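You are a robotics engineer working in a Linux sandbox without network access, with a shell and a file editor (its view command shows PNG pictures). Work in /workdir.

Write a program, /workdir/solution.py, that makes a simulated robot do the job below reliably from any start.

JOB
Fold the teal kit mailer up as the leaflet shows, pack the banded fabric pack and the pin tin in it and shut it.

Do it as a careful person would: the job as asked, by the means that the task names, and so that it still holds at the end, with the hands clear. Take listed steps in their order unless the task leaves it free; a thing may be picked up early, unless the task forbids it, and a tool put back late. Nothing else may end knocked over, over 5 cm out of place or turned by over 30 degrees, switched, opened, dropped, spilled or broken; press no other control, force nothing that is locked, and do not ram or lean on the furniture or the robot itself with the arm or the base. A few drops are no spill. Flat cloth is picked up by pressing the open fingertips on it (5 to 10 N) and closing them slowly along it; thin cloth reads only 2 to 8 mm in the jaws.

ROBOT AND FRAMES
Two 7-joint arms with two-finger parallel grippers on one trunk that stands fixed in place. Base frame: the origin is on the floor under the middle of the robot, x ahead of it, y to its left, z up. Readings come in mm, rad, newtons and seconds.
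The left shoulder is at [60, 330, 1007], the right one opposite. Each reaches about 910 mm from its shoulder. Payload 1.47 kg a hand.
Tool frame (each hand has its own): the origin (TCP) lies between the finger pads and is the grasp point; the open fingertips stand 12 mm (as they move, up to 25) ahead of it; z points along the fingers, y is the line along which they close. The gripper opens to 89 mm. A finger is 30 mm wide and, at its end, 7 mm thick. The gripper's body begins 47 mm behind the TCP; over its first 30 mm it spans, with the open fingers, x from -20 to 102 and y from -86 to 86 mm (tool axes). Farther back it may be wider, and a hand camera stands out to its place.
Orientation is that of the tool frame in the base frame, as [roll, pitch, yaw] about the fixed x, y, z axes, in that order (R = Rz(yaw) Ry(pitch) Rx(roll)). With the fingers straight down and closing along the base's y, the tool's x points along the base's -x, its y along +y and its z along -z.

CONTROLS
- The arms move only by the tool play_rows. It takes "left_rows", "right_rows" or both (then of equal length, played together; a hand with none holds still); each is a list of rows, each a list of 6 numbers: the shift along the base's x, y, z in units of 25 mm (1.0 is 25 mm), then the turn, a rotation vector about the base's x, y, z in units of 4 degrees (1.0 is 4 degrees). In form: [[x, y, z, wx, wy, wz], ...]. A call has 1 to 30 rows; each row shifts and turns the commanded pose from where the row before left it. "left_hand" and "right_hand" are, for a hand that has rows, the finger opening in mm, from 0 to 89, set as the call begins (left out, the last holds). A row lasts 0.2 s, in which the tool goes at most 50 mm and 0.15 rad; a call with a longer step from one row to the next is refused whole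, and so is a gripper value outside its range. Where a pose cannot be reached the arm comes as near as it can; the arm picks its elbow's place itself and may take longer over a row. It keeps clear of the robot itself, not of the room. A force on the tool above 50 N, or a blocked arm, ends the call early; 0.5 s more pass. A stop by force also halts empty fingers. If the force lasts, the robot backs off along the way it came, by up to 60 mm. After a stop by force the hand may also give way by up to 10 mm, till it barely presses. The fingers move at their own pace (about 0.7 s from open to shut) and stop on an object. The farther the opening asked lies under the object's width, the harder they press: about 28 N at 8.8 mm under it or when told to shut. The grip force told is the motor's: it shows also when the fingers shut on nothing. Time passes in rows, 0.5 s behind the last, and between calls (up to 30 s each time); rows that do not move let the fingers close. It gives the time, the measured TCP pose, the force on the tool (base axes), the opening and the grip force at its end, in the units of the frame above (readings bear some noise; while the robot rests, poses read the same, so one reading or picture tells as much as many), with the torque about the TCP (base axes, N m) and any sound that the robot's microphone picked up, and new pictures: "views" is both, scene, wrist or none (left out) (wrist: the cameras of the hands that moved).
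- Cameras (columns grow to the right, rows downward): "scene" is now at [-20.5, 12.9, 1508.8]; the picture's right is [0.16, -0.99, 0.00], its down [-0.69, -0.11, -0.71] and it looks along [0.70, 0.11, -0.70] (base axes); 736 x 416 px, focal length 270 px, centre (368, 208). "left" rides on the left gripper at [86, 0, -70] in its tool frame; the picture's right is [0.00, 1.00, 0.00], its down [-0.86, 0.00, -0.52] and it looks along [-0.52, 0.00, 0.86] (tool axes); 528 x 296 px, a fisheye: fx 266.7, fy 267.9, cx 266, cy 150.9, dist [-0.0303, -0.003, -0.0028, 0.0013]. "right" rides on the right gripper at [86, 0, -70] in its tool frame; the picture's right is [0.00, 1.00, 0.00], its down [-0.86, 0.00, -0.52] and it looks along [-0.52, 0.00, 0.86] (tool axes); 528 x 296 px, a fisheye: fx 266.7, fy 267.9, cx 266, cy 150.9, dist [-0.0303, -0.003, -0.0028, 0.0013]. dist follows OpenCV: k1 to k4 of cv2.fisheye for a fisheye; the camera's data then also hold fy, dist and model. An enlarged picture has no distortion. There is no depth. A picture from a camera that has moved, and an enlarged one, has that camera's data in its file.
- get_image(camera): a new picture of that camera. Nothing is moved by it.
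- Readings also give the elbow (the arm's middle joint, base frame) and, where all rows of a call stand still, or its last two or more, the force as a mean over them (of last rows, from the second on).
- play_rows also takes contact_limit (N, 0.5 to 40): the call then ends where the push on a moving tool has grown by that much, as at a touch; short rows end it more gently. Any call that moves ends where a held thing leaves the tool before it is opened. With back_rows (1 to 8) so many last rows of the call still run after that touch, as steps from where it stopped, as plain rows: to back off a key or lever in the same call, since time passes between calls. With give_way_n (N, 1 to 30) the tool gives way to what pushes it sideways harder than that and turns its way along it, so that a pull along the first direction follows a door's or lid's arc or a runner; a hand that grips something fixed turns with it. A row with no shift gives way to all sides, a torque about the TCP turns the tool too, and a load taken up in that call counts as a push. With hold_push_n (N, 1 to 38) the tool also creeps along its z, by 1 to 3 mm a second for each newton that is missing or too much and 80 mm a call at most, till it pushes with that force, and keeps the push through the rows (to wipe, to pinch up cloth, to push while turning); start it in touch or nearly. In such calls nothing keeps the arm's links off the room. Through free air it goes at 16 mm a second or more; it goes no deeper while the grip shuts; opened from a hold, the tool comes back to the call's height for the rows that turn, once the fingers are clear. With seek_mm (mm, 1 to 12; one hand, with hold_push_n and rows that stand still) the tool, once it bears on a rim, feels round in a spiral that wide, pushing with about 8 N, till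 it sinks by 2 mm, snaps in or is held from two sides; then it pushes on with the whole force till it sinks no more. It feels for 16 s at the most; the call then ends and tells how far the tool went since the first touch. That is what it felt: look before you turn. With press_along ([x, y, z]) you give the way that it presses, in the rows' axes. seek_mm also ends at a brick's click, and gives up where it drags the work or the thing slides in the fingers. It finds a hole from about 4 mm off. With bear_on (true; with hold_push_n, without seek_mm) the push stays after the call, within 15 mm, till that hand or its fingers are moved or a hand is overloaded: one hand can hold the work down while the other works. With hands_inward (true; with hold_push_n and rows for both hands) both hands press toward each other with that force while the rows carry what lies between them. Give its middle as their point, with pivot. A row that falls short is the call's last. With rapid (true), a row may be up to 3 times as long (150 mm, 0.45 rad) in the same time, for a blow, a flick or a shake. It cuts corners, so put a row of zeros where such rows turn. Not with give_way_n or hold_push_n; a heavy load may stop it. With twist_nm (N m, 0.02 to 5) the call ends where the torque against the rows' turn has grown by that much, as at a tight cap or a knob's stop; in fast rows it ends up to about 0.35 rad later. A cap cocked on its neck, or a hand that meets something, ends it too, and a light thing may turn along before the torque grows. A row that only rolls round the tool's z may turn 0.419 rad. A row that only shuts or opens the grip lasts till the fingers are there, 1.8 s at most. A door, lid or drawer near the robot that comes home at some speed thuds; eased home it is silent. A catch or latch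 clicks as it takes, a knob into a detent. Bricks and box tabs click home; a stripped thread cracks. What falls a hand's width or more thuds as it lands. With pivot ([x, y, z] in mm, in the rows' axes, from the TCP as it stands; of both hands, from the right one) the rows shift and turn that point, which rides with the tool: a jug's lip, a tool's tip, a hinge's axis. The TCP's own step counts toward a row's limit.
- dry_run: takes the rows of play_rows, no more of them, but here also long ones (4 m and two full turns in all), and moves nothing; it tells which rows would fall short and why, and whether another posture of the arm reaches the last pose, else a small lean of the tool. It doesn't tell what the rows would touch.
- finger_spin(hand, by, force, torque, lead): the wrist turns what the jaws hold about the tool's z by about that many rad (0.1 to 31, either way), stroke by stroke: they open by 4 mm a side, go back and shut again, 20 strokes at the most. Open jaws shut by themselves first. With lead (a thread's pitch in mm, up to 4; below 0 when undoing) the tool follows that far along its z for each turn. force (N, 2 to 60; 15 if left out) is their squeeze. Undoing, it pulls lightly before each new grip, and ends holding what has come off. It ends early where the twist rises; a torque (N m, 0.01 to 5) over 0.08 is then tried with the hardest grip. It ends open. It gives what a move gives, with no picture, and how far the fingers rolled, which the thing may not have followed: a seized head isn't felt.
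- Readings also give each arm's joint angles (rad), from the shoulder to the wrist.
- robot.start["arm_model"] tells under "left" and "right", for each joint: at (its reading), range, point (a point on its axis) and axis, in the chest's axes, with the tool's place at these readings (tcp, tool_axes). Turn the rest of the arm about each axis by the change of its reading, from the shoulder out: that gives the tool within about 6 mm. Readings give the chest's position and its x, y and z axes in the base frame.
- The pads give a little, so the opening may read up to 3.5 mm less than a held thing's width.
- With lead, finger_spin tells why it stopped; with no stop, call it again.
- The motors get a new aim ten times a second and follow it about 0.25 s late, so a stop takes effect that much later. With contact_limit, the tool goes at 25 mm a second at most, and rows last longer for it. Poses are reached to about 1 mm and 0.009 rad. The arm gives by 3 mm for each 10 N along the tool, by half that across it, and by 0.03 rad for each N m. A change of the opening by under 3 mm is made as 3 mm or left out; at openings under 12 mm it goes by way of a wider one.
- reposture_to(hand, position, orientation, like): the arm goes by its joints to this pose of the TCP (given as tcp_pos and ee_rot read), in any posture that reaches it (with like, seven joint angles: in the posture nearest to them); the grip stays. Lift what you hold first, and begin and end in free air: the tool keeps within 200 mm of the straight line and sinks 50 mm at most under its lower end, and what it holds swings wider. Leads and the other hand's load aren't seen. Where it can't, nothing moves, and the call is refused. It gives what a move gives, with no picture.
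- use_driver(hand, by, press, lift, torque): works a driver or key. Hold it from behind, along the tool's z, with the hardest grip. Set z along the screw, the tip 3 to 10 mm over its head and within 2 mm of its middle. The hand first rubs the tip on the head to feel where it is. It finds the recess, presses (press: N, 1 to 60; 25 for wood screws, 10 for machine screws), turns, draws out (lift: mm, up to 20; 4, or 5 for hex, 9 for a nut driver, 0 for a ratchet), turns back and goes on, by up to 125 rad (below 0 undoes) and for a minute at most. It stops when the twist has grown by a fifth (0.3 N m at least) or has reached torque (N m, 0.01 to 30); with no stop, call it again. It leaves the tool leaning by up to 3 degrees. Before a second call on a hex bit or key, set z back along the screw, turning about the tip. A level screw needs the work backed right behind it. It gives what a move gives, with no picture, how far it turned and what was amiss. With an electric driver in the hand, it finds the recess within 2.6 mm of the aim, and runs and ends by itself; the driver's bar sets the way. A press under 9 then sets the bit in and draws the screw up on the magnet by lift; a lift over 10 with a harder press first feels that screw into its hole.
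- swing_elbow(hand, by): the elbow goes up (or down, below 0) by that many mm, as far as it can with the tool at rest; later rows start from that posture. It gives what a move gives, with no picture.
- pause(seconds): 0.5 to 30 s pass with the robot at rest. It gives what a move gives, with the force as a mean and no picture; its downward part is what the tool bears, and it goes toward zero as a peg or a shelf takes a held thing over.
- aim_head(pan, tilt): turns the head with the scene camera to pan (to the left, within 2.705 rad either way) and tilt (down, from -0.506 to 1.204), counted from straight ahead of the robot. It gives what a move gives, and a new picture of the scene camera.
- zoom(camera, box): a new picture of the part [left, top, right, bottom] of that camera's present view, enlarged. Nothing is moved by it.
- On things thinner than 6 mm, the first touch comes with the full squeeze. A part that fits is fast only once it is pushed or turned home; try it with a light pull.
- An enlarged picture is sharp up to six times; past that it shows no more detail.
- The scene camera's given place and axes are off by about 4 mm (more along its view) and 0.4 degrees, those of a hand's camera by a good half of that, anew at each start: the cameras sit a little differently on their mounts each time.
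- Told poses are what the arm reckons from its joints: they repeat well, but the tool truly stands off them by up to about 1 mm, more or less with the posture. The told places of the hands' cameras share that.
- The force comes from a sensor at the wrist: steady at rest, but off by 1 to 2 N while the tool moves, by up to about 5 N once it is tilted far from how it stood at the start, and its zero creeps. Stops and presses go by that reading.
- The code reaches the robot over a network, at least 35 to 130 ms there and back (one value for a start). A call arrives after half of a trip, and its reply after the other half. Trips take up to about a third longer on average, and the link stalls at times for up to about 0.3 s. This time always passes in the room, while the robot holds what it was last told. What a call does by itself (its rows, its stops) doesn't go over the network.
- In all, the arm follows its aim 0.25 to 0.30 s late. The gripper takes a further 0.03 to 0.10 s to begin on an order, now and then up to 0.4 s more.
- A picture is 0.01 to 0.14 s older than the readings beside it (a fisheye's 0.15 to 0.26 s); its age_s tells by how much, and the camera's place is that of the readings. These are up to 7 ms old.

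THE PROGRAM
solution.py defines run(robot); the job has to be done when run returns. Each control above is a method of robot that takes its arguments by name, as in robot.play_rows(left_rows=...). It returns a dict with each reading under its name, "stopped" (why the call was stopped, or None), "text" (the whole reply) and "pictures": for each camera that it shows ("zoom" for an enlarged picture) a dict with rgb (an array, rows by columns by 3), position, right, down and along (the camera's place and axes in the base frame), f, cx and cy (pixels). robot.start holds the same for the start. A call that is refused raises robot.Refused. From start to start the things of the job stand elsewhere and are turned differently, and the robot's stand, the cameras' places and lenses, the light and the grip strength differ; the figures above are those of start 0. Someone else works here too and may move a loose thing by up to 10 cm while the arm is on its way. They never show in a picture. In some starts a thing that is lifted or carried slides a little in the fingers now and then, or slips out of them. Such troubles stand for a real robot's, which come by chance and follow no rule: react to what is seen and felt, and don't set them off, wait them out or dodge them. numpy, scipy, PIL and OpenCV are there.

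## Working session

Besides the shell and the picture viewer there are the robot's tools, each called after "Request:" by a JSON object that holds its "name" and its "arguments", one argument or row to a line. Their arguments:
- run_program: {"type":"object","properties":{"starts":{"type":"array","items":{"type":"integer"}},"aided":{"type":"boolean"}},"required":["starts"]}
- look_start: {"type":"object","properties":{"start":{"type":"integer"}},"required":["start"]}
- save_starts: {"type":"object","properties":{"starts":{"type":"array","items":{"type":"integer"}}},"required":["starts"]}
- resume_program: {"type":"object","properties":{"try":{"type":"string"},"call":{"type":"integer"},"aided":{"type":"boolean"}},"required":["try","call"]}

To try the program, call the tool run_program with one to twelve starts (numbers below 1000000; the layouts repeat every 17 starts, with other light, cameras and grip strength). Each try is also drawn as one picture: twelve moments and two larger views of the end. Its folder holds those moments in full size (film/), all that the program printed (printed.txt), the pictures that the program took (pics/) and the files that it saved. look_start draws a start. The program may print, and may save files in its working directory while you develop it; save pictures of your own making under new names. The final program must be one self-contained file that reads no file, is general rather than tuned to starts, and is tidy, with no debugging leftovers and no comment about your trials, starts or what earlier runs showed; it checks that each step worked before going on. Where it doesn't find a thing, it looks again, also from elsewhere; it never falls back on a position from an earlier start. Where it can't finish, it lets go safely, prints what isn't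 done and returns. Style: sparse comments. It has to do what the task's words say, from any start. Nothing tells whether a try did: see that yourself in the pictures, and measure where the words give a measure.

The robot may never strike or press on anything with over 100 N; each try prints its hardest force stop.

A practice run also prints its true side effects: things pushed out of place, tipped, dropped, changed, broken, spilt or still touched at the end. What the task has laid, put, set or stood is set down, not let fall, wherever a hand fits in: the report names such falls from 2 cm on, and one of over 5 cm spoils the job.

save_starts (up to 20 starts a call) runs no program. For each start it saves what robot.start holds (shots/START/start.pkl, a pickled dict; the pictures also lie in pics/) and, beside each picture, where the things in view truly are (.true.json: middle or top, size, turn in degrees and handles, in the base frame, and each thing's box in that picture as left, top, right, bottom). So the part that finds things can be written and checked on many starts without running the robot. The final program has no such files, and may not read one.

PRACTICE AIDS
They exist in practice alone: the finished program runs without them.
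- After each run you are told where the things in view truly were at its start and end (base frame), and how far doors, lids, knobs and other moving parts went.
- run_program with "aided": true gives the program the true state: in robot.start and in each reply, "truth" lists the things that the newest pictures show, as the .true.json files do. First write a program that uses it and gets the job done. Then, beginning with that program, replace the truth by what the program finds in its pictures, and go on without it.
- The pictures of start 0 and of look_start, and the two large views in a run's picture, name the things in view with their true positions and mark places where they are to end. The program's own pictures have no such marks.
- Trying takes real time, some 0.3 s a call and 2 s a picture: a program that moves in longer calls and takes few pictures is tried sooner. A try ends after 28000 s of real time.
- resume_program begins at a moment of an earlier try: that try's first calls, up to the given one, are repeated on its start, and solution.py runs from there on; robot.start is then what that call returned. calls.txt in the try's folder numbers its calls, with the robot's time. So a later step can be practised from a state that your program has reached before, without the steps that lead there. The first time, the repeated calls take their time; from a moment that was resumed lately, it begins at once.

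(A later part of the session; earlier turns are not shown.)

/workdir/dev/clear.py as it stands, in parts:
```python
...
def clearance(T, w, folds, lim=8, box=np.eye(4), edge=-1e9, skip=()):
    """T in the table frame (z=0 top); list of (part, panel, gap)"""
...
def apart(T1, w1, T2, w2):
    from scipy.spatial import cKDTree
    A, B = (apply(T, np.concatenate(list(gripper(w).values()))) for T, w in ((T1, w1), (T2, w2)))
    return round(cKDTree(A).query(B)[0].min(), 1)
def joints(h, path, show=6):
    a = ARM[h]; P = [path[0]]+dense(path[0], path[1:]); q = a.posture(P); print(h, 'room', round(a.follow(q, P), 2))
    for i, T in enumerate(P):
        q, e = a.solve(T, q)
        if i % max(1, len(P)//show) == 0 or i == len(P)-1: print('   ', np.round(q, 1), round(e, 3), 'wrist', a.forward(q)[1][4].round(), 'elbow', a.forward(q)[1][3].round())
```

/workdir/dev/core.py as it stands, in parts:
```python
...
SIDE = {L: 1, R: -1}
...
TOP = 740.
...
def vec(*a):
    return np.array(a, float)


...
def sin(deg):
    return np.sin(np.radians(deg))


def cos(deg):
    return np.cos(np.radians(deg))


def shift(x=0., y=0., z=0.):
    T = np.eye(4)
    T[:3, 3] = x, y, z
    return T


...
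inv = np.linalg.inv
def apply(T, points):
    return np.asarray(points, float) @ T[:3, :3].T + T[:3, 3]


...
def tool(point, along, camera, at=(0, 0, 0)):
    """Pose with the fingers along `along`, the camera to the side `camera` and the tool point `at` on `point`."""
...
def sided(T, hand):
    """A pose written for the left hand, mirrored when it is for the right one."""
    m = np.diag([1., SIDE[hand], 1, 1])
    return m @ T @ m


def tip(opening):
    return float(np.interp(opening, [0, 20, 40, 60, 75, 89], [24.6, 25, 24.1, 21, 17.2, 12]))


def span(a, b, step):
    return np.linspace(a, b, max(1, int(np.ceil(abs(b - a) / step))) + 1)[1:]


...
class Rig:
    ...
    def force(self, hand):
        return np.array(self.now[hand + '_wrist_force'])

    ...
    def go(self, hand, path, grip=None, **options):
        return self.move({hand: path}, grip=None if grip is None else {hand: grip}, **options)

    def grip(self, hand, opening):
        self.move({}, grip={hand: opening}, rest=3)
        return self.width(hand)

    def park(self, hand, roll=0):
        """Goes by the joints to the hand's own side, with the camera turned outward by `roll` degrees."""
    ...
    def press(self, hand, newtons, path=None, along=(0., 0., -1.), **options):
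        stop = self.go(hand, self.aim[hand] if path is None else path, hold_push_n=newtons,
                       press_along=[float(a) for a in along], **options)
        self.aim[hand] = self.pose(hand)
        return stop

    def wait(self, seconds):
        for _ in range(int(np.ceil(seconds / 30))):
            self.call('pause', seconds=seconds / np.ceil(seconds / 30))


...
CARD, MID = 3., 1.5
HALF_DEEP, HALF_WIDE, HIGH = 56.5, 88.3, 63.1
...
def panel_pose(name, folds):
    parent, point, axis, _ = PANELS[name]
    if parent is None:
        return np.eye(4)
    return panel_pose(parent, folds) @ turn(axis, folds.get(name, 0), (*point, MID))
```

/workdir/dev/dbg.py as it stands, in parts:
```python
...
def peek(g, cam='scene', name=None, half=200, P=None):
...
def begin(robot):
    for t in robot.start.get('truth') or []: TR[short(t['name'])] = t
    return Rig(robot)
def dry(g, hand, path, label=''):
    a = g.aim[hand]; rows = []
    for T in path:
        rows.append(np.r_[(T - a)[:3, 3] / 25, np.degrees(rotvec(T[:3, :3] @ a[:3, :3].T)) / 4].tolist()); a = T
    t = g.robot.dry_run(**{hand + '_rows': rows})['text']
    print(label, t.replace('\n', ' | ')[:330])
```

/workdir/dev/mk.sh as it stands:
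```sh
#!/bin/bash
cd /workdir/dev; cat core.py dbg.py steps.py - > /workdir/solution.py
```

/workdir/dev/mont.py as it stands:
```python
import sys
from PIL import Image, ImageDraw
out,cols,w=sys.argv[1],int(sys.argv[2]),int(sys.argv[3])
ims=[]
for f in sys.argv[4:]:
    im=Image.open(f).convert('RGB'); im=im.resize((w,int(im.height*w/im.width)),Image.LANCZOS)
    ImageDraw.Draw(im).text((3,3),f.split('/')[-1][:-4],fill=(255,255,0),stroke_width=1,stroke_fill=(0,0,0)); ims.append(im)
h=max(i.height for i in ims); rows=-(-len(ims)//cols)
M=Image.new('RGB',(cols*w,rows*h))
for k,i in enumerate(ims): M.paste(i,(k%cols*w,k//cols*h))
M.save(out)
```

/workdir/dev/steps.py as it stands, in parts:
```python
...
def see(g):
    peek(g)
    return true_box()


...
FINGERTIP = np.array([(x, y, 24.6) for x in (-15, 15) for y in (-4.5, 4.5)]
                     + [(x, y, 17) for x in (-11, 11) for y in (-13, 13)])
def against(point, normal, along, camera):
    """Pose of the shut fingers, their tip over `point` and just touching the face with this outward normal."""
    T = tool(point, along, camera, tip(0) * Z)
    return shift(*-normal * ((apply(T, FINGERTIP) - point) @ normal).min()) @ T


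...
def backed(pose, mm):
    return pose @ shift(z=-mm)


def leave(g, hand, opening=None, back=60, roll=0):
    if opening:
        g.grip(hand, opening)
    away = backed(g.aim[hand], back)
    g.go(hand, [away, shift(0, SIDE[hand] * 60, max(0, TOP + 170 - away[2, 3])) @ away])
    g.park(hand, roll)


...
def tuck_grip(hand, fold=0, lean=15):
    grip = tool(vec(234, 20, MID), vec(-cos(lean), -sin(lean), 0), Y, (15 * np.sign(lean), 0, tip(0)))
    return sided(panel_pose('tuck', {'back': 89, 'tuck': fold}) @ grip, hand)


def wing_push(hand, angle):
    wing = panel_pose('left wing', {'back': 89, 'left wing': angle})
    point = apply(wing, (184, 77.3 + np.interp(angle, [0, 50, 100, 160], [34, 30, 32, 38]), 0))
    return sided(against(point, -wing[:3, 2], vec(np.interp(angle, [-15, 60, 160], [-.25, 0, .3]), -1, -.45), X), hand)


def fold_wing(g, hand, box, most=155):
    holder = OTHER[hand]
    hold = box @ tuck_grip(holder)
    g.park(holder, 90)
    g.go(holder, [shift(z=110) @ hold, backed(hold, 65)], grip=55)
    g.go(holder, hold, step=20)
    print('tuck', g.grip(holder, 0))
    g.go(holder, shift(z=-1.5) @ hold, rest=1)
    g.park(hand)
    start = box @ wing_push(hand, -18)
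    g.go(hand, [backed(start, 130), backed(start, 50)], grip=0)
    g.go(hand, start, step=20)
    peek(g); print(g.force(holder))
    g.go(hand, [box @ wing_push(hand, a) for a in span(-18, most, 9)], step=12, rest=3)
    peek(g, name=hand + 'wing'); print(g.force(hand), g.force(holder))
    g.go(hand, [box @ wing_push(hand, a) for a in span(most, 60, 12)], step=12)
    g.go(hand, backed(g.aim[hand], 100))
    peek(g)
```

Request:
{"name": "resume_program", "arguments": {
  "try": "runs/035_start4",
  "call": 317,
  "aided": true
}}

```text
start 4: the program ran to its end; ended at 828 s after 39 calls; force stops 0; side effects: none; picture: runs/036_start4/film.png
truly, at the start (base frame, mm): teal kit mailer middle [630.0, -135.0, 741.0], turned 17.0 degrees; banded fabric pack middle [552.0, 222.0, 749.0], turned -69.0 degrees; teal kit mailer inside top [628.0, -132.0, 743.0], turned 17.0 degrees; pin tin middle [632.0, -372.0, 749.0], turned -121.0 degrees; teal kit mailer left lid wing middle [483.0, 3.0, 741.0], turned to 0.0 degrees (shut 90.0, open 0.0); teal kit mailer tuck flap middle [555.0, 111.0, 741.0], turned to -0.0 degrees (shut 90.0, open 0.0); teal kit mailer lid middle [579.0, 32.0, 741.0], turned to -0.0 degrees (shut 90.0, open 0.0); teal kit mailer left inner wall middle [448.0, -190.0, 741.0], turned to 0.0 degrees (shut 90.0, open 0.0); teal kit mailer left wall top middle [481.0, -180.0, 741.0], turned to 0.0 degrees (shut 90.0, open 0.0); teal kit mailer left outer wall middle [515.0, -170.0, 741.0], turned to -0.0 degrees (shut 90.0, open 0.0); teal kit mailer left back ear middle [499.0, -84.0, 741.0], turned to 0.0 degrees (shut 90.0, open 0.0); teal kit mailer left front ear middle [549.0, -250.0, 741.0], turned to -0.0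 degrees (shut 90.0, open 0.0); teal kit mailer back wall middle [604.0, -51.0, 741.0], turned to -0.0 degrees (shut 90.0, open 0.0); teal kit mailer right lid wing middle [675.0, 61.0, 741.0], turned to 0.0 degrees (shut 90.0, open 0.0); teal kit mailer right back ear middle [710.0, -21.0, 741.0], turned to 0.0 degrees (shut 90.0, open 0.0); teal kit mailer front wall middle [655.0, -219.0, 741.0], turned to 0.0 degrees (shut 90.0, open 0.0)
truly, at the end (base frame, mm): teal kit mailer middle [474.0, 0.0, 741.0], turned -90.0 degrees; banded fabric pack middle [478.0, 32.0, 752.0], turned -180.0 degrees; teal kit mailer inside top [478.0, 0.0, 743.0], turned -90.0 degrees; pin tin middle [477.0, -34.0, 752.0], turned 0.0 degrees; teal kit mailer right lid wing middle [509.0, -81.0, 860.0], turned to 78.9 degrees (shut 90.0, open 0.0); teal kit mailer left lid wing middle [510.0, 82.0, 860.0], turned to 79.3 degrees (shut 90.0, open 0.0); teal kit mailer left wall top middle [475.0, 86.0, 804.0], turned to 92.4 degrees (shut 90.0, open 0.0); teal kit mailer right wall top middle [474.0, -85.0, 804.0], turned to 93.0 degrees (shut 90.0, open 0.0); teal kit mailer left front ear middle [443.0, 85.0, 772.0], turned to 89.5 degrees (shut 90.0, open 0.0); teal kit mailer right front ear middle [442.0, -85.0, 772.0], turned to 89.5 degrees (shut 90.0, open 0.0); teal kit mailer left outer wall middle [475.0, 89.0, 773.0], turned to 89.6 degrees (shut 90.0, open 0.0); teal kit mailer right outer wall middle [474.0, -88.0, 773.0], turned to 89.6 degrees (shut 90.0, open 0.0); teal kit mailer left inner wall middle [475.0, 82.0, 773.0], turned to 86.9 degrees (shut 90.0, open 0.0); teal kit mailer right inner wall middle [474.0, -81.0, 773.0], turned to 86.4 degrees (shut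 90.0, open 0.0); teal kit mailer right back ear middle [506.0, -85.0, 772.0], turned to 89.5 degrees (shut 90.0, open 0.0); teal kit mailer tuck flap middle [534.0, 0.0, 942.0], turned to 0.5 degrees (shut 90.0, open 0.0)
truly, parts that move: teal kit mailer left lid wing turns from 90 (shut) to 0 (open) degrees: 0 at the start, 0 to 150.7 on the way, 79.3 at the end; teal kit mailer tuck flap turns from 90 (shut) to 0 (open) degrees: -0 at the start, -0.1 to 1 on the way, 0.5 at the end; teal kit mailer lid turns from 90 (shut) to 0 (open) degrees: -0 at the start, -1.6 to 0.1 on the way, -1.3 at the end; teal kit mailer left inner wall turns from 90 (shut) to 0 (open) degrees: 0 at the start, 0 to 86.9 on the way, 86.9 at the end; teal kit mailer left wall top turns from 90 (shut) to 0 (open) degrees: 0 at the start, 0 to 92.5 on the way, 92.4 at the end; teal kit mailer left outer wall turns from 90 (shut) to 0 (open) degrees: -0 at the start, -0 to 89.6 on the way, 89.6 at the end; teal kit mailer left back ear turns from 90 (shut) to 0 (open) degrees: 0 at the start, 0 to 89.5 on the way, 89.5 at the end; teal kit mailer left front ear turns from 90 (shut) to 0 (open) degrees: -0 at the start, -0 to 89.5 on the way, 89.5 at the end
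     box [474.0, 0.0, 741.0] -90.0 tilt 0 lbear=90 lfear=90 linn=87 lout=90 ltop=92 rbear=90 rfear=90 rinn=86 rout=90 rtop=93
        back~ left wing 89
tuck 2.8
     box [474.0, -1.0, 741.0] -90.0 tilt 0 bac=89 lbear=90 lfear=90 linn=87 lout=90 ltop=92 rbear=90 rtop=93
[ 0.  -2.3  3.3]
    leftwing box [473.0, -2.0, 742.0] -90.0 tilt 0 bac=90 fro=89 lbear=90 lfear=90 linn=87 lwin=151 lout=90 ltop=92 rtop=93
[-1.8  1.7  0.3] [ 0.8 -3.6  3. ]
     box [474.0, -1.0, 741.0] -90.0 tilt 0 bac=90 lbear=90 lwin=79 lout=90 ltop=92 rbear=90 rinn=86 rout=90 rtop=93
     box [474.0, -1.0, 741.0] -90.0 tilt 0 lbear=90 lfear=90 linn=87 lwin=79 lout=90 ltop=92 rbear=90 rfear=90 rinn=86 rout=90 rtop=93
        back~ left wing 100
tuck 2.8
     box [475.0, 0.0, 741.0] -90.0 tilt 0 bac=90 lbear=90 lwin=79 ltop=92 rbear=90 rfear=90 rinn=86 rout=90 rtop=93
[-0.4 -0.1  3.5]
    rightwing box [474.0, 1.0, 742.0] -90.0 tilt 0 bac=90 fro=89 lwin=79 ltop=92 lid=-2 rbear=90 rfear=90 rinn=86 rwin=150 rout=90 rtop=93
[-1.2 -1.9 -0.6] [0.6 1.8 3.8]
     box [474.0, 0.0, 742.0] -90.0 tilt 0 bac=90 lbear=90 linn=87 lwin=79 lout=90 ltop=92 rbear=90 rwin=79 rout=90 rtop=93
CALL 34
    wings box [474.0, 0.0, 741.0] -90.0 tilt 0 lbear=90 lfear=90 linn=87 lwin=79 lout=90 ltop=92 rbear=90 rfear=90 rinn=86 rwin=79 rout=90 rtop=93
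        back~ left wing 100
CALL 39
```

```bash
cd /workdir; tail -3 runs/036_start4/calls.txt; python3 dev/mont.py /tmp/m.png 2 700 runs/036_start4/leftwing.png runs/036_start4/wings.png; ls runs/036_start4/film
```

```text
354 825.9 s reposture_to
355 827.7 s reposture_to
356 827.8 s zoom
00_708s.png
01_708s.png
02_746s.png
03_746s.png
04_746s.png
05_761s.png
06_761s.png
07_802s.png
08_802s.png
09_802s.png
10_828s.png
11_828s.png
```

View /workdir/runs/036_start4/film.png

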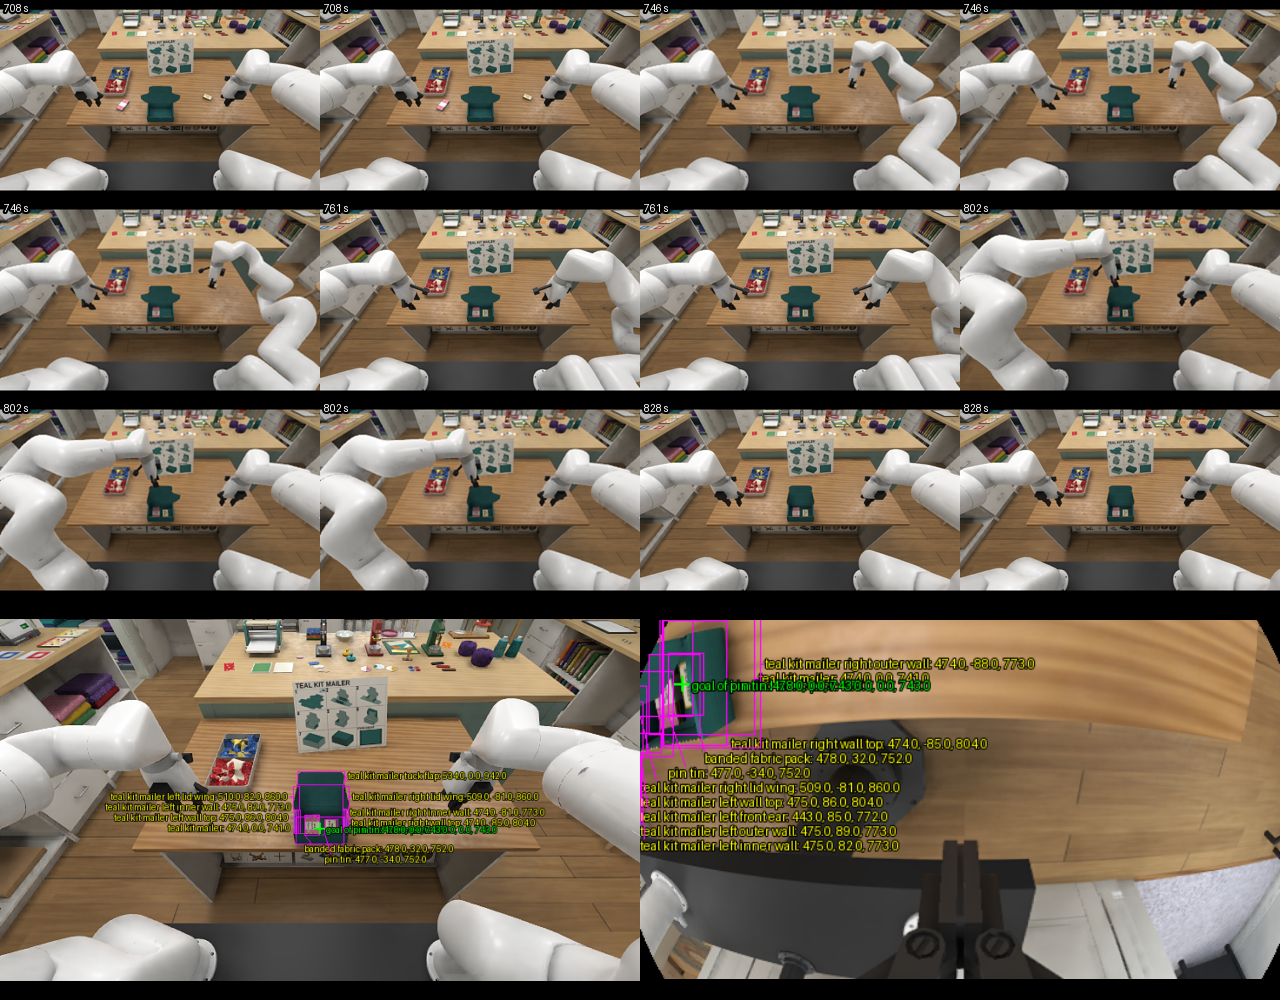

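```bash
cd /workdir/dev; cat >> steps.py <<'EOF'


def fold_tuck(g, box):
    g.go(L, [box @ shift(z=-2) @ tuck_grip(L, a) for a in span(0, 106, 5)], step=15, rest=3)
    peek(g, name='tuckmax'); print(g.force(L))
    g.go(L, [box @ shift(z=-1) @ tuck_grip(L, a) for a in span(106, 58, 8)], step=25)
    g.grip(L, 30)
    g.go(L, [backed(g.aim[L], 80), shift(0, 60, 70) @ backed(g.aim[L], 100)])
    peek(g, name='tuckrest')


def lid_push(lid, tuck, down, lean):
    """Pose and opening of jaws that bear on the tuck flap, `down` mm from its crease, and span to the lid."""
    folds = {'back': 89, 'lid': lid, 'tuck': tuck}
    flap, top = panel_pose('tuck', folds), panel_pose('lid', folds)
    point, across = apply(flap, (229.1 + down, 0, 0)), vec(cos(lean), 0, -sin(lean))
    opening = min(86, (top[:3, 3] - point) @ top[:3, 2] / min(-1e-6, across @ top[:3, 2]) if 0 else 86)
    return point, across, flap, top
EOF
cat > /tmp/t.py <<'EOF'
from clear import *
exec(open('steps.py').read())
base={'front':89,'back':89}
for h in SIDE:
    base.update({h+' front ear':90,h+' back ear':90,h+' outer':90,h+' top':92,h+' inner':87})
for a in (120,150,160,168):
    print(a, clearance(wing_push(L,a),0,{**base,'left wing':a}), apart(wing_push(L,a),0,tuck_grip(R),0))
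for lid,tuck,b in ((0,56,48),(20,60,44),(40,70,40),(50,90,38),(55,108,36),(60,112,35),(68,110,35)):
    f={'back':89,'lid':lid,'tuck':tuck}
    F,T=panel_pose('tuck',f),panel_pose('lid',f)
    p=apply(F,(229.1+b,0,0)); 
    s=''
    for a in (40,55,70,80):
        q=apply(T,(229.1-a,0,0)); d=q-p
        s+=' a%d: w%.0f lean%.0f'%(a,np.linalg.norm(d),np.degrees(np.arctan2(-d[2],d[0])))
    print(lid,tuck,'crease',apply(T,(229.1,0,1.5)),'tip',apply(F,(286,0,0)),'finger',p,s)
EOF
PYTHONPATH=$PYTHONPATH:. python3 /tmp/t.py
```

```text
120 pad/left wing:0.0 finger/left wing:5.4 77.5
150 pad/left wing:-0.0 finger/left wing:7.0 65.0
160 pad/left wing:0.0 finger/left wing:7.3 60.5
168 pad/lid:6.7 pad/left wing:0.0 finger/left wing:7.3 57.5
0 56 crease [ 59.5   0.  174.1] tip [ 13.8   0.  207.9] finger [ 21.1   0.  202.8]  a40: w79 lean60 a55: w92 lean65 a70: w106 lean69 a80: w115 lean70
20 60 crease [ 22.    0.  168.1] tip [-33.6   0.  180.5] finger [-21.   0. 178.]  a40: w74 lean39 a55: w87 lean45 a70: w101 lean48 a80: w110 lean50
40 70 crease [-11.3   0.  149.7] tip [-65.6   0.  132.6] finger [-49.6   0.  138.1]  a40: w67 lean16 a55: w80 lean22 a70: w93 lean27 a80: w103 lean29
50 90 crease [-25.    0.  136.4] tip [-63.5   0.   94.5] finger [-51.1   0.  108.7]  a40: w57 lean-3 a55: w69 lean6 a70: w82 lean12 a80: w91 lean15
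55 108 crease [-31.   0. 129.] tip [-50.    0.   75.3] finger [-43.5   0.   95.2]  a40: w47 lean-14 a55: w58 lean-3 a70: w70 lean5 a80: w79 lean9
60 112 crease [-36.3   0.  121. ] tip [-46.6   0.   65. ] finger [-43.2   0.   86.7]  a40: w45 lean-20 a55: w55 lean-8 a70: w68 lean0 a80: w77 lean4
68 110 crease [-43.2   0.  107.4] tip [-47.7   0.   50.6] finger [-46.5   0.   72.5]  a40: w46 lean-27 a55: w57 lean-15 a70: w69 lean-7 a80: w78 lean-4
```

```bash
cd /workdir/dev; python3 - <<'EOF'
s=open('steps.py').read()
i=s.index('def lid_push')
s=s[:i]+'''def flap_push(lid, tuck, down, opening=79):
    """Open jaws astride the lid's edge: the near finger bears on the tuck flap, the far one on the lid."""
    folds = {'back': 89, 'lid': lid, 'tuck': tuck}
    flap, top = panel_pose('tuck', folds), panel_pose('lid', folds)
    point = apply(flap, (229.1 + down, 0, 0))
    depth = apply(inv(top), point)[2]
    lean = min(22, 89 - lid + 1 - np.degrees(np.arcsin(min(1, depth / opening))))
    T = tool(point, vec(-sin(lean), 0, -cos(lean)), Y, (0, -opening / 2, tip(opening)))
    return shift(*-flap[:3, 2] * ((apply(T, near_finger(opening)) - point) @ flap[:3, 2]).max()) @ T


def near_finger(opening):
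    return FINGERTIP.clip((-99, -99, 0), (99, 0, 99)) + (0, -opening / 2, tip(opening) - tip(0))


def lid_push(lid):
    point = apply(panel_pose('lid', {'back': 89, 'lid': lid}), (167, 0, 0))
    lean = np.interp(lid, [70, 90], [5, -3])
    return tool(point, vec(-sin(lean), 0, -cos(lean)), Y, (0, 89 / 2, tip(89)))


SHUTTING = np.array([(0, 50, 48), (5, 58, 47), (20, 62, 44), (40, 72, 40), (50, 92, 38), (55, 108, 36), (60, 112, 35), (67, 110, 35)], float)


def shut_lid(g, box):
    path = [box @ flap_push(*(np.interp(k, range(len(SHUTTING)), c) for c in SHUTTING.T)) for k in np.arange(0, len(SHUTTING) - .9, .25)]
    g.park(L, 90)
    g.go(L, [shift(0, 60, 70) @ path[0], shift(z=40) @ path[0]], grip=79)
    for i, j in ((0, 9), (9, 13), (13, 17), (17, 21), (21, 25), (25, 29)):
        g.go(L, path[i:j], step=8)
        peek(g, name='shut%d' % j); print(g.force(L))
    g.go(L, box @ lid_push(70), grip=89, step=6)
    peek(g); print(g.force(L))
    g.go(L, [box @ lid_push(a) for a in span(70, 90, 2)], step=5, rest=2)
    peek(g, name='shut'); print(g.force(L))
'''
s=s.replace("def fold_wing(g, hand, box, most=155):","def fold_wing(g, hand, box, most=168):").replace("    peek(g, name=hand + 'wing'); print(g.force(hand), g.force(holder))\n","    peek(g, name=hand + 'wing'); print(g.force(hand), g.force(holder))\n    g.wait(8)\n").replace("span(most, 60, 12)","span(most, 72, 12)")
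open('steps.py','w').write(s)
EOF
cat > /tmp/t.py <<'EOF'
from clear import *
exec(open('steps.py').read())
base={'front':89,'back':89}
for h in SIDE:
    base.update({h+' front ear':90,h+' back ear':90,h+' outer':90,h+' top':92,h+' inner':87,h+' wing':93})
P=[]
for lid,tuck,b in SHUTTING:
    T=flap_push(lid,tuck,b); P.append(shift(472,0,TOP)@T)
    print(lid,tuck,T[:3,3],np.round(T[:3,1],2),np.round(T[:3,2],2),clearance(T,79,{**base,'lid':lid,'tuck':tuck}))
for lid in (70,80,90):
    T=lid_push(lid); P.append(shift(472,0,TOP)@T)
    print(lid,T[:3,3],clearance(T,89,{**base,'lid':lid,'tuck':100}))
joints(L,P)
joints(L,[shift(472,0,TOP)@tuck_grip(L,a) for a in range(0,110,10)])
EOF
PYTHONPATH=$PYTHONPATH:. python3 /tmp/t.py
```

```text
0.0 50.0 [ 67.7   0.  207.6] [ 0.9  0.  -0.4] [-0.4  0.  -0.9] pad/tuck:0.0 finger/tuck:6.0
5.0 58.0 [ 51.9   0.  197.4] [ 0.9  0.  -0.4] [-0.4  0.  -0.9] pad/tuck:0.0 finger/tuck:7.0
20.0 62.0 [ 21.2   0.  176.3] [ 0.9  0.  -0.4] [-0.4  0.  -0.9] pad/tuck:0.0
40.0 72.0 [ -6.7   0.  137.7] [ 0.9  0.  -0.3] [-0.3  0.  -0.9] pad/lid:1.2 pad/tuck:0.0
50.0 92.0 [ -8.5   0.  116.5] [ 1.   0.  -0.2] [-0.2  0.  -1. ] pad/lid:1.2 pad/tuck:0.0
55.0 108.0 [ -2.3   0.  105.4] [ 1.   0.  -0.1] [-0.1  0.  -1. ] pad/lid:1.2 pad/tuck:0.0 finger/tuck:7.3
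60.0 112.0 [-2.7  0.  99.5] [ 1.   0.  -0.1] [-0.1  0.  -1. ] pad/lid:1.2 pad/tuck:0.0 finger/tuck:6.6
67.0 110.0 [-7.8  0.  92.2] [1.  0.  0.1] [ 0.1  0.  -1. ] pad/lid:1.2 pad/tuck:-0.0 finger/tuck:6.9
70 [-29.4   0.   98.8] pad/lid:0.0
80 [-32.9   0.   87.9] pad/lid:0.0
90 [-34.8   0.   76.6] pad/lid:0.0
left room 0.81
    [ 0.6  0.8 -0.2  1.   0.3  1.7  2. ] 0.0 wrist [ 569.   33. 1202.] elbow [ 258.  196. 1184.]
    [ 0.7  0.7 -0.2  1.1  0.3  1.7  2. ] 0.0 wrist [ 553.   33. 1192.] elbow [ 243.  199. 1201.]
    [ 0.7  0.6 -0.2  1.4  0.3  1.5  2. ] 0.0 wrist [ 522.   33. 1171.] elbow [ 220.  203. 1224.]
    [ 0.8  0.5 -0.2  1.6  0.3  1.4  2. ] 0.0 wrist [ 487.   33. 1133.] elbow [ 200.  206. 1239.]
    [ 0.9  0.4 -0.3  1.8  0.2  1.1  2.1] 0.0 wrist [ 441.   36. 1111.] elbow [ 174.  214. 1256.]
    [ 0.9  0.4 -0.3  1.9  0.2  1.   2.1] 0.0 wrist [ 437.   37. 1099.] elbow [ 175.  211. 1255.]
    [ 0.9  0.4 -0.3  1.9  0.2  0.9  2.1] 0.0 wrist [ 422.   39. 1090.] elbow [ 168.  213. 1259.]
    [ 1.   0.3 -0.3  2.1  0.1  0.7  2.2] 0.0 wrist [ 389.   45. 1075.] elbow [ 152.  219. 1267.]
    [ 0.9  0.3 -0.3  2.   0.2  0.9  2.1] 0.0 wrist [ 400.   41. 1090.] elbow [ 156.  221. 1267.]
    [ 1.   0.3 -0.3  2.1  0.1  0.8  2.2] 0.0 wrist [ 381.   44. 1076.] elbow [ 149.  222. 1270.]
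    [ 1.   0.3 -0.3  2.1  0.1  0.7  2.2] 0.0 wrist [ 365.   47. 1060.] elbow [ 145.  222. 1271.]
left room -80.32
    [-0.5  1.6  2.   1.7 -1.4  1.7 -3. ] 0.407 wrist [ 514.  146. 1167.] elbow [ 343.  420. 1028.]
    [-0.5  1.6  2.   1.9 -1.6  1.7 -3. ] 0.361 wrist [ 474.  147. 1160.] elbow [ 337.  438. 1018.]
    [-0.7  1.5  1.9  2.1 -1.6  1.5 -3. ] 0.305 wrist [ 436.  148. 1147.] elbow [ 319.  467. 1058.]
    [-0.8  1.2  1.8  2.2 -1.6  1.2 -3. ] 0.204 wrist [ 404.  149. 1131.] elbow [ 289.  481. 1122.]
    [-0.8  1.   1.7  2.3 -1.8  1.  -3. ] 0.044 wrist [ 378.  149. 1113.] elbow [ 264.  477. 1167.]
    [-0.8  1.   1.7  2.4 -2.   1.  -2.9] 0.0 wrist [ 354.  147. 1094.] elbow [ 255.  472. 1181.]
    [-0.8  0.9  1.6  2.5 -2.3  1.1 -2.7] 0.0 wrist [ 331.  142. 1072.] elbow [ 252.  463. 1191.]
    [-0.8  0.9  1.6  2.5 -2.5  1.2 -2.6] 0.0 wrist [ 309.  137. 1045.] elbow [ 254.  447. 1200.]
    [-0.7  0.8  1.5  2.6 -2.7  1.4 -2.4] 0.0 wrist [ 290.  131. 1012.] elbow [ 261.  422. 1206.]
    [-0.5  0.8  1.3  2.6 -2.8  1.6 -2.3] 0.0 wrist [275. 127. 973.] elbow [ 274.  391. 1205.]
    [-0.3  0.8  1.   2.6 -3.   1.8 -2.3] 0.0 wrist [268. 125. 930.] elbow [ 292.  357. 1192.]
```

```bash
cd /workdir; dev/mk.sh <<'EOF'
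def run(robot):
    g = begin(robot)
    box = see(g)
    fold_wing(g, L, box)
    leave(g, R, 50, 70)
    g.park(L)
    box = see(g)
    fold_wing(g, R, box)
    g.park(R)
    print('CALL', g.n, g.now['left_joint angles'])
    dry(g, L, [box @ tuck_grip(L, a) for a in span(0, 106, 10)])
    fold_tuck(g, box)
    print(g.now['left_joint angles'])
    g.park(L, 90)
    print('CALL', g.n)
    shut_lid(g, see(g))
    print('CALL', g.n)
    g.go(L, shift(z=60) @ g.aim[L], step=10)
    peek(g, name='free')
EOF
```

```text
(no output)
```

Request:
{"name": "resume_program", "arguments": {
  "try": "runs/035_start4",
  "call": 317,
  "aided": true
}}

```text
start 4: the program ran to its end; ended at 881 s after 66 calls; force stops 0; side effects: kit box flap is still touched; picture: runs/037_start4/film.png
truly, at the start (base frame, mm): teal kit mailer middle [630.0, -135.0, 741.0], turned 17.0 degrees; banded fabric pack middle [552.0, 222.0, 749.0], turned -69.0 degrees; teal kit mailer inside top [628.0, -132.0, 743.0], turned 17.0 degrees; pin tin middle [632.0, -372.0, 749.0], turned -121.0 degrees; teal kit mailer left lid wing middle [483.0, 3.0, 741.0], turned to 0.0 degrees (shut 90.0, open 0.0); teal kit mailer tuck flap middle [555.0, 111.0, 741.0], turned to -0.0 degrees (shut 90.0, open 0.0); teal kit mailer lid middle [579.0, 32.0, 741.0], turned to -0.0 degrees (shut 90.0, open 0.0); teal kit mailer left inner wall middle [448.0, -190.0, 741.0], turned to 0.0 degrees (shut 90.0, open 0.0); teal kit mailer left wall top middle [481.0, -180.0, 741.0], turned to 0.0 degrees (shut 90.0, open 0.0); teal kit mailer left outer wall middle [515.0, -170.0, 741.0], turned to -0.0 degrees (shut 90.0, open 0.0); teal kit mailer left back ear middle [499.0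, -84.0, 741.0], turned to 0.0 degrees (shut 90.0, open 0.0); teal kit mailer left front ear middle [549.0, -250.0, 741.0], turned to -0.0 degrees (shut 90.0, open 0.0); teal kit mailer back wall middle [604.0, -51.0, 741.0], turned to -0.0 degrees (shut 90.0, open 0.0); teal kit mailer right lid wing middle [675.0, 61.0, 741.0], turned to 0.0 degrees (shut 90.0, open 0.0); teal kit mailer right back ear middle [710.0, -21.0, 741.0], turned to 0.0 degrees (shut 90.0, open 0.0); teal kit mailer front wall middle [655.0, -219.0, 741.0], turned to 0.0 degrees (shut 90.0, open 0.0)
truly, at the end (base frame, mm): teal kit mailer middle [488.0, -1.0, 741.0], turned -90.0 degrees; banded fabric pack middle [483.0, 31.0, 752.0], turned -180.0 degrees; pin tin middle [482.0, -37.0, 752.0], turned 0.0 degrees; teal kit mailer tuck flap middle [432.0, -1.0, 867.0], turned to 56.8 degrees (shut 90.0, open 0.0); teal kit mailer lid middle [501.0, -1.0, 840.0], turned to 48.6 degrees (shut 90.0, open 0.0); teal kit mailer left lid wing middle [486.0, 72.0, 823.0], turned to 98.9 degrees (shut 90.0, open 0.0); teal kit mailer right lid wing middle [486.0, -75.0, 823.0], turned to 99.0 degrees (shut 90.0, open 0.0); teal kit mailer front wall middle [431.0, -1.0, 773.0], turned to 89.6 degrees (shut 90.0, open 0.0); teal kit mailer left wall top middle [488.0, 84.0, 804.0], turned to 92.4 degrees (shut 90.0, open 0.0); teal kit mailer right wall top middle [488.0, -86.0, 804.0], turned to 92.9 degrees (shut 90.0, open 0.0); teal kit mailer left front ear middle [456.0, 84.0, 772.0], turned to 89.5 degrees (shut 90.0, open 0.0); teal kit mailer left inner wall middle [488.0, 80.0, 773.0], turned to 87.0 degrees (shut 90.0, open 0.0); teal kit mailer back wall middle [544.0, -1.0, 773.0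], turned to 91.2 degrees (shut 90.0, open 0.0); teal kit mailer right inner wall middle [488.0, -83.0, 773.0], turned to 86.4 degrees (shut 90.0, open 0.0); teal kit mailer left outer wall middle [488.0, 87.0, 773.0], turned to 89.6 degrees (shut 90.0, open 0.0); teal kit mailer right outer wall middle [488.0, -90.0, 773.0], turned to 89.6 degrees (shut 90.0, open 0.0)
truly, parts that move: teal kit mailer left lid wing turns from 90 (shut) to 0 (open) degrees: 0 at the start, 0 to 166 on the way, 98.9 at the end; teal kit mailer tuck flap turns from 90 (shut) to 0 (open) degrees: -0 at the start, -0.3 to 102 on the way, 56.8 at the end; teal kit mailer lid turns from 90 (shut) to 0 (open) degrees: -0 at the start, -1.7 to 83.6 on the way, 48.6 at the end; teal kit mailer left inner wall turns from 90 (shut) to 0 (open) degrees: 0 at the start, 0 to 87 on the way, 87 at the end; teal kit mailer left wall top turns from 90 (shut) to 0 (open) degrees: 0 at the start, 0 to 92.5 on the way, 92.4 at the end; teal kit mailer left outer wall turns from 90 (shut) to 0 (open) degrees: -0 at the start, -0 to 89.6 on the way, 89.6 at the end; teal kit mailer left back ear turns from 90 (shut) to 0 (open) degrees: 0 at the start, 0 to 0 on the way, 0 at the end; teal kit mailer left front ear turns from 90 (shut) to 0 (open) degrees: -0 at the start, -0 to 89.5 on the way, 89.5 at the end
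lt 0 fro=89 linn=87 lwin=99 lout=90 ltop=92 rinn=86 rout=90 rtop=93
        back~ lid 89
tuck 2.8
     box [473.0, 0.0, 741.0] -90.0 tilt 0 bac=90 fro=89 linn=87 lwin=99 lout=90 ltop=92 rinn=86 rout=90 rtop=93
[-0.5 -0.6  3.2]
    rightwing box [472.0, 2.0, 742.0] -90.0 tilt 0 bac=90 fro=89 linn=87 lwin=99 lout=90 ltop=92 lid=-2 rinn=86 rwin=166 rout=90 rtop=93
[-1.3 -0.7  1.5] [0.9 1.8 3.4]
     box [473.0, 0.0, 742.0] -90.0 tilt 0 bac=90 fro=90 linn=87 lwin=99 lout=90 ltop=92 rinn=86 rwin=99 rout=90 rtop=93
CALL 37 [0.557, 0.267, -0.049, 1.803, 0.3, 0.979, 1.925]
 every row is in reach
    tuckmax box [511.0, 0.0, 743.0] -90.0 tilt 2 bac=91 fro=90 linn=87 lwin=99 lout=90 ltop=92 lid=14 rinn=86 rwin=99 rout=90 rtop=93 tuc=88
[-0.2  1.1  1.5]
    tuckrest box [492.0, 0.0, 741.0] -90.0 tilt 0 bac=91 fro=90 linn=87 lwin=99 lout=90 ltop=92 lid=2 rinn=86 rwin=99 rout=90 rtop=93 tuc=46
[1.857, -0.494, -0.674, 2.573, 1.517, -0.946, 0.513]
CALL 44
     box [492.0, 0.0, 741.0] -90.0 tilt 0 fro=90 linn=87 lwin=99 lout=90 ltop=92 lid=2 rinn=86 rwin=99 rout=90 rtop=93 tuc=46
        back~ lid 92
    shut9 box [492.0, 0.0, 743.0] -90.0 tilt 2 bac=91 fro=90 linn=87 lwin=99 lout=90 ltop=92 lid=15 rinn=86 rwin=99 rout=90 rtop=93 tuc=67
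[-0.3 -1.1  1.6]
    shut13 box [492.0, 0.0, 741.0] -90.0 tilt 0 bac=91 fro=90 linn=87 lwin=99 lout=90 ltop=92 lid=34 rinn=86 rwin=99 rout=90 rtop=93 tuc=75
[-0.8 -0.8  2. ]
    shut17 box [498.0, -1.0, 741.0] -90.0 tilt 0 bac=91 fro=90 linn=87 lwin=99 lout=90 ltop=92 lid=45 rinn=86 rwin=99 rout=90 rtop=93 tuc=86
[-1.8  0.1  4.8]
    shut21 box [500.0, -1.0, 741.0] -90.0 tilt 0 bac=91 fro=90 linn=87 lwin=99 lout=90 ltop=92 lid=48 rinn=86 rwin=99 rout=90 rtop=93 tuc=98
[-0.7 -1.3  5.9]
    shut25 box [500.0, -1.0, 741.0] -90.0 tilt 0 bac=91 fro=90 linn=87 lwin=99 lout=90 ltop=92 lid=53 rinn=86 rwin=99 rout=90 rtop=93 tuc=102
[-0.9 -1.3  5.1]
    shut29 box [501.0, -1.0, 741.0] -90.0 tilt 0 bac=91 fro=90 linn=87 lwin=99 lout=90 ltop=92 lid=59 rinn=86 rwin=99 rout=90 rtop=93 tuc=99
[-1.3 -0.6  5.7]
     box [488.0, -2.0, 741.0] -90.0 tilt 0 bac=91 fro=90 linn=87 lwin=99 lout=90 ltop=92 lid=61 rinn=86 rwin=99 rout=90 rtop=93 tuc=67
[ 0.6 -0.6  3. ]
    shut box [488.0, -2.0, 741.0] -90.0 tilt 0 bac=91 fro=90 linn=87 lwin=99 lout=90 ltop=92 lid=84 rinn=86 rwin=99 rout=90 rtop=93 tuc=56
[0.1 0.  3.8]
CALL 63
    free box [488.0, -1.0, 741.0] -90.0 tilt 0 bac=91 fro=90 linn=87 lwin=99 lout=90 ltop=92 lid=49 rinn=86 rwin=99 rout=90 rtop=93 tuc=57
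```

```bash
cd /workdir; cat >> dev/steps.py <<'EOF'


def hold_rim(g, box):
    pose = box @ sided(against(vec(-8, 84.5, HIGH + CARD), Z, vec(0, -.85, -1), X), R)
    g.park(R)
    g.go(R, [shift(0, -40, 60) @ pose, shift(z=5) @ pose], grip=0)
    g.press(R, 24, rest=7, bear_on=True)
    print('rim', g.pose(R)[:3, 3], pose[:3, 3], g.force(R))
EOF
cat > /tmp/t.py <<'EOF'
from clear import *
exec(open('steps.py').read())
base={'front':89,'back':89}
for h in SIDE:
    base.update({h+' front ear':90,h+' back ear':90,h+' outer':90,h+' top':92,h+' inner':87,h+' wing':93})
pose=sided(against(vec(-8, 84.5, HIGH + CARD), Z, vec(0, -.85, -1), X), R)
print(apply(pose,FINGERTIP))
for lid,tuck,b in SHUTTING:
    T=flap_push(lid,tuck,b)
    print(lid,clearance(pose,0,{**base,'lid':lid,'tuck':tuck}),apart(pose,0,T,79))
print(clearance(pose,0,{**base,'lid':90,'tuck':90}),apart(pose,0,lid_push(90),89))
for a in (0,50,106): print(apart(pose,0,tuck_grip(L,a),0))
EOF
cd dev; PYTHONPATH=$PYTHONPATH:. python3 /tmp/t.py; grep -n CALL ../runs/037_start4/printed.txt; sed -n 352,356p ../runs/037_start4/calls.txt
```

```text
[[-23.  -81.1  71.9]
 [-23.  -87.9  66.1]
 [  7.  -81.1  71.9]
 [  7.  -87.9  66.1]
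 [-19.  -79.5  83.2]
 [-19.  -99.3  66.4]
 [  3.  -79.5  83.2]
 [  3.  -99.3  66.4]]
0.0 pad/right front ear:6.7 pad/right outer:0.0 pad/right top:0.0 pad/right inner:4.0 finger/right outer:7.0 finger/right top:7.0 92.2
5.0 pad/right front ear:6.7 pad/right outer:0.0 pad/right top:0.0 pad/right inner:4.0 finger/right outer:7.0 finger/right top:7.0 84.8
20.0 pad/right front ear:6.7 pad/right outer:0.0 pad/right top:0.0 pad/right inner:4.0 pad/right wing:7.7 finger/right outer:7.0 finger/right top:7.0 finger/right wing:4.1 link/right wing:7.7 75.1
40.0 pad/right front ear:6.7 pad/right outer:0.0 pad/right top:0.0 pad/right inner:4.0 pad/right wing:4.1 finger/right outer:7.0 finger/right top:7.0 finger/right wing:2.4 link/lid:6.8 61.3
50.0 pad/right front ear:6.7 pad/right outer:0.0 pad/right top:0.0 pad/right inner:4.0 pad/right wing:3.7 finger/right outer:7.0 finger/right top:7.0 finger/right wing:1.9 49.4
55.0 pad/right front ear:6.7 pad/right outer:0.0 pad/right top:0.0 pad/right inner:4.0 pad/right wing:3.5 finger/right outer:7.0 finger/right top:7.0 finger/right wing:1.6 43.3
60.0 pad/right front ear:6.7 pad/right outer:0.0 pad/right top:0.0 pad/right inner:4.0 pad/right wing:3.3 finger/right outer:7.0 finger/right top:7.0 finger/right wing:1.4 40.2
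67.0 pad/right front ear:6.7 pad/right outer:0.0 pad/right top:0.0 pad/right inner:4.0 pad/right wing:3.0 finger/lid:3.9 finger/right outer:7.0 finger/right top:7.0 finger/right wing:1.0 35.4
pad/lid:5.5 pad/right front ear:6.7 pad/right outer:0.0 pad/right top:0.0 pad/right inner:4.0 pad/right wing:5.5 finger/right outer:7.0 finger/right top:7.0 29.3
96.7
90.3
73.9
17:CALL 37 [0.557, 0.267, -0.049, 1.803, 0.3, 0.979, 1.925]
23:CALL 44
42:CALL 63
352 837.7 s play_rows
353 837.8 s zoom
354 839.7 s reposture_to
355 839.8 s dry_run
356 846.3 s play_rows
```

```bash
cd /workdir; sed -i 's/against(vec(-8, 84.5, HIGH + CARD), Z, vec(0, -.85, -1), X)/against(vec(-8, 83, HIGH + CARD), Z, vec(0, -.9, -1), X)/' dev/steps.py; dev/mk.sh <<'EOF'
def run(robot):
    g = begin(robot)
    box = see(g)
    hold_rim(g, box)
    peek(g, name='rim')
    fold_tuck(g, box)
    g.park(L, 90)
    print('CALL', g.n)
    shut_lid(g, see(g))
    print('CALL', g.n)
    g.go(L, shift(z=60) @ g.aim[L], step=10)
    peek(g, name='free')
EOF
```

```text
(no output)
```

Request:
{"name": "resume_program", "arguments": {
  "try": "runs/037_start4",
  "call": 354,
  "aided": true
}}

```text
start 4: the program ran to its end; ended at 887 s after 33 calls; force stops 0; side effects: kit box lid is still touched; kit box right side is still touched; kit box right roll is still touched; picture: runs/038_start4/film.png
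truly, at the start (base frame, mm): teal kit mailer middle [630.0, -135.0, 741.0], turned 17.0 degrees; banded fabric pack middle [552.0, 222.0, 749.0], turned -69.0 degrees; teal kit mailer inside top [628.0, -132.0, 743.0], turned 17.0 degrees; pin tin middle [632.0, -372.0, 749.0], turned -121.0 degrees; teal kit mailer left lid wing middle [483.0, 3.0, 741.0], turned to 0.0 degrees (shut 90.0, open 0.0); teal kit mailer tuck flap middle [555.0, 111.0, 741.0], turned to -0.0 degrees (shut 90.0, open 0.0); teal kit mailer lid middle [579.0, 32.0, 741.0], turned to -0.0 degrees (shut 90.0, open 0.0); teal kit mailer left inner wall middle [448.0, -190.0, 741.0], turned to 0.0 degrees (shut 90.0, open 0.0); teal kit mailer left wall top middle [481.0, -180.0, 741.0], turned to 0.0 degrees (shut 90.0, open 0.0); teal kit mailer left outer wall middle [515.0, -170.0, 741.0], turned to -0.0 degrees (shut 90.0, open 0.0); teal kit mailer left back ear middle [499.0, -84.0, 741.0], turned to 0.0 degrees (shut 90.0, open 0.0); teal kit mailer left front ear middle [549.0, -250.0, 741.0], turned to -0.0 degrees (shut 90.0, open 0.0); teal kit mailer back wall middle [604.0, -51.0, 741.0], turned to -0.0 degrees (shut 90.0, open 0.0); teal kit mailer right lid wing middle [675.0, 61.0, 741.0], turned to 0.0 degrees (shut 90.0, open 0.0); teal kit mailer right back ear middle [710.0, -21.0, 741.0], turned to 0.0 degrees (shut 90.0, open 0.0); teal kit mailer front wall middle [655.0, -219.0, 741.0], turned to 0.0 degrees (shut 90.0, open 0.0)
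truly, at the end (base frame, mm): teal kit mailer middle [461.0, 5.0, 741.0], turned -84.0 degrees; banded fabric pack middle [460.0, 37.0, 752.0], turned -173.0 degrees; pin tin middle [468.0, -29.0, 752.0], turned 7.0 degrees; teal kit mailer tuck flap middle [434.0, 2.0, 902.0], turned to 56.4 degrees (shut 90.0, open 0.0); teal kit mailer right wall top middle [470.0, -80.0, 804.0], turned to 93.0 degrees (shut 90.0, open 0.0); teal kit mailer right lid wing middle [477.0, -67.0, 841.0], turned to 99.0 degrees (shut 90.0, open 0.0); teal kit mailer right outer wall middle [471.0, -83.0, 773.0], turned to 89.6 degrees (shut 90.0, open 0.0); teal kit mailer right inner wall middle [470.0, -76.0, 773.0], turned to 86.3 degrees (shut 90.0, open 0.0); teal kit mailer lid middle [489.0, 8.0, 852.0], turned to 28.3 degrees (shut 90.0, open 0.0); teal kit mailer left lid wing middle [460.0, 79.0, 841.0], turned to 98.9 degrees (shut 90.0, open 0.0); teal kit mailer front wall middle [404.0, -2.0, 773.0], turned to 89.6 degrees (shut 90.0, open 0.0); teal kit mailer left wall top middle [451.0, 89.0, 804.0], turned to 92.0 degrees (shut 90.0, open 0.0); teal kit mailer back wall middle [516.0, 11.0, 773.0], turned to 91.2 degrees (shut 90.0, open 0.0); teal kit mailer left inner wall middle [452.0, 86.0, 773.0], turned to 87.3 degrees (shut 90.0, open 0.0); teal kit mailer left outer wall middle [451.0, 93.0, 773.0], turned to 89.6 degrees (shut 90.0, open 0.0)
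truly, parts that move: teal kit mailer left lid wing turns from 90 (shut) to 0 (open) degrees: 0 at the start, 0 to 166 on the way, 98.9 at the end; teal kit mailer tuck flap turns from 90 (shut) to 0 (open) degrees: -0 at the start, -0.3 to 105.9 on the way, 56.4 at the end; teal kit mailer lid turns from 90 (shut) to 0 (open) degrees: -0 at the start, -1.7 to 41.1 on the way, 28.3 at the end; teal kit mailer left inner wall turns from 90 (shut) to 0 (open) degrees: 0 at the start, 0 to 87.3 on the way, 87.3 at the end; teal kit mailer left wall top turns from 90 (shut) to 0 (open) degrees: 0 at the start, 0 to 92.5 on the way, 92 at the end; teal kit mailer left outer wall turns from 90 (shut) to 0 (open) degrees: -0 at the start, -0 to 89.6 on the way, 89.6 at the end; teal kit mailer left back ear turns from 90 (shut) to 0 (open) degrees: 0 at the start, 0 to 0 on the way, 0 at the end; teal kit mailer left front ear turns from 90 (shut) to 0 (open) degrees: -0 at the start, -0 to -0 on the way, -0 at the end
     box [473.0, 0.0, 742.0] -90.0 tilt 0 bac=90 fro=90 linn=87 lwin=99 lout=90 ltop=92 rinn=86 rwin=99 rout=90 rtop=93
rim [465.  -98.8 824.3] [465.  -99.5 827.4] [-8.1 -2.9 22.7]
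    rim box [473.0, 0.0, 741.0] -90.0 tilt 0 bac=90 fro=90 linn=87 lwin=99 lout=90 ltop=92 rinn=86 rwin=99 rout=90 rtop=93
    tuckmax box [474.0, 0.0, 741.0] -90.0 tilt 0 bac=89 fro=90 linn=87 lwin=99 lout=90 ltop=92 rinn=86 rwin=99 rout=90 rtop=93 tuc=106
[-0.8  0.   5.2]
    tuckrest box [474.0, 0.0, 741.0] -90.0 tilt 0 bac=89 fro=90 linn=87 lwin=99 lout=90 ltop=92 rinn=86 rwin=99 rout=90 rtop=93 tuc=56
CALL 12
     box [474.0, 1.0, 741.0] -90.0 tilt 0 bac=89 fro=90 linn=87 lwin=99 lout=90 ltop=92 rinn=86 rwin=99 rout=90 rtop=93 tuc=56
    shut9 box [475.0, 1.0, 741.0] -90.0 tilt 0 bac=91 fro=90 linn=87 lwin=99 lout=90 ltop=92 lid=2 rinn=86 rwin=99 rout=90 rtop=93 tuc=56
[-0.2 -0.5  0.1]
    shut13 box [475.0, 1.0, 741.0] -90.0 tilt 0 bac=91 fro=90 linn=87 lwin=99 lout=90 ltop=92 lid=19 rinn=86 rwin=99 rout=90 rtop=93 tuc=60
[ 2.7  2.9 14.9]
    shut17 box [475.0, 1.0, 741.0] -90.0 tilt 0 bac=91 fro=90 linn=87 lwin=99 lout=90 ltop=92 lid=22 rinn=86 rwin=99 rout=90 rtop=93 tuc=82
[ 4.   2.1 12.7]
    shut21 box [475.0, 1.0, 741.0] -90.0 tilt 0 bac=91 fro=90 linn=87 lwin=99 lout=90 ltop=92 lid=22 rinn=86 rwin=99 rout=90 rtop=93 tuc=94
[-2.7  6.3 20.1]
    shut25 box [475.0, 1.0, 741.0] -90.0 tilt 0 bac=89 fro=90 linn=87 lwin=99 lout=90 ltop=92 lid=28 rinn=86 rwin=99 rout=90 rtop=93 tuc=94
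[-5.2  5.9 24.4]
    shut29 box [475.0, 0.0, 741.0] -90.0 tilt 0 bac=88 fro=90 linn=87 lwin=99 lout=90 ltop=92 lid=37 rinn=86 rwin=99 rout=90 rtop=93 tuc=93
[-4.3  5.4 21.3]
     box [469.0, 2.0, 741.0] -88.0 tilt 0 bac=91 fro=90 linn=87 lwin=99 lout=90 ltop=92 lid=31 rinn=86 rwin=99 rout=90 rtop=93 tuc=83
[17.1  0.4 10.2]
    shut box [469.0, 2.0, 741.0] -88.0 tilt 0 bac=91 fro=90 linn=87 lwin=99 lout=90 ltop=92 lid=41 rinn=86 rwin=99 rout=90 rtop=93 tuc=83
[ 4.5 11.6 31. ]
CALL 31
    free box [461.0, 5.0, 741.0] -84.0 tilt 0 bac=91 fro=90 linn=87 lwin=99 lout=90 ltop=92 lid=28 rinn=86 rwin=99 rout=90 rtop=93 tuc=56
```

```bash
cd /workdir/runs/038_start4; python3 ../../dev/mont.py /tmp/m.png 2 736 rim.png shut9.png shut13.png shut21.png
```

```text
(no output)
```

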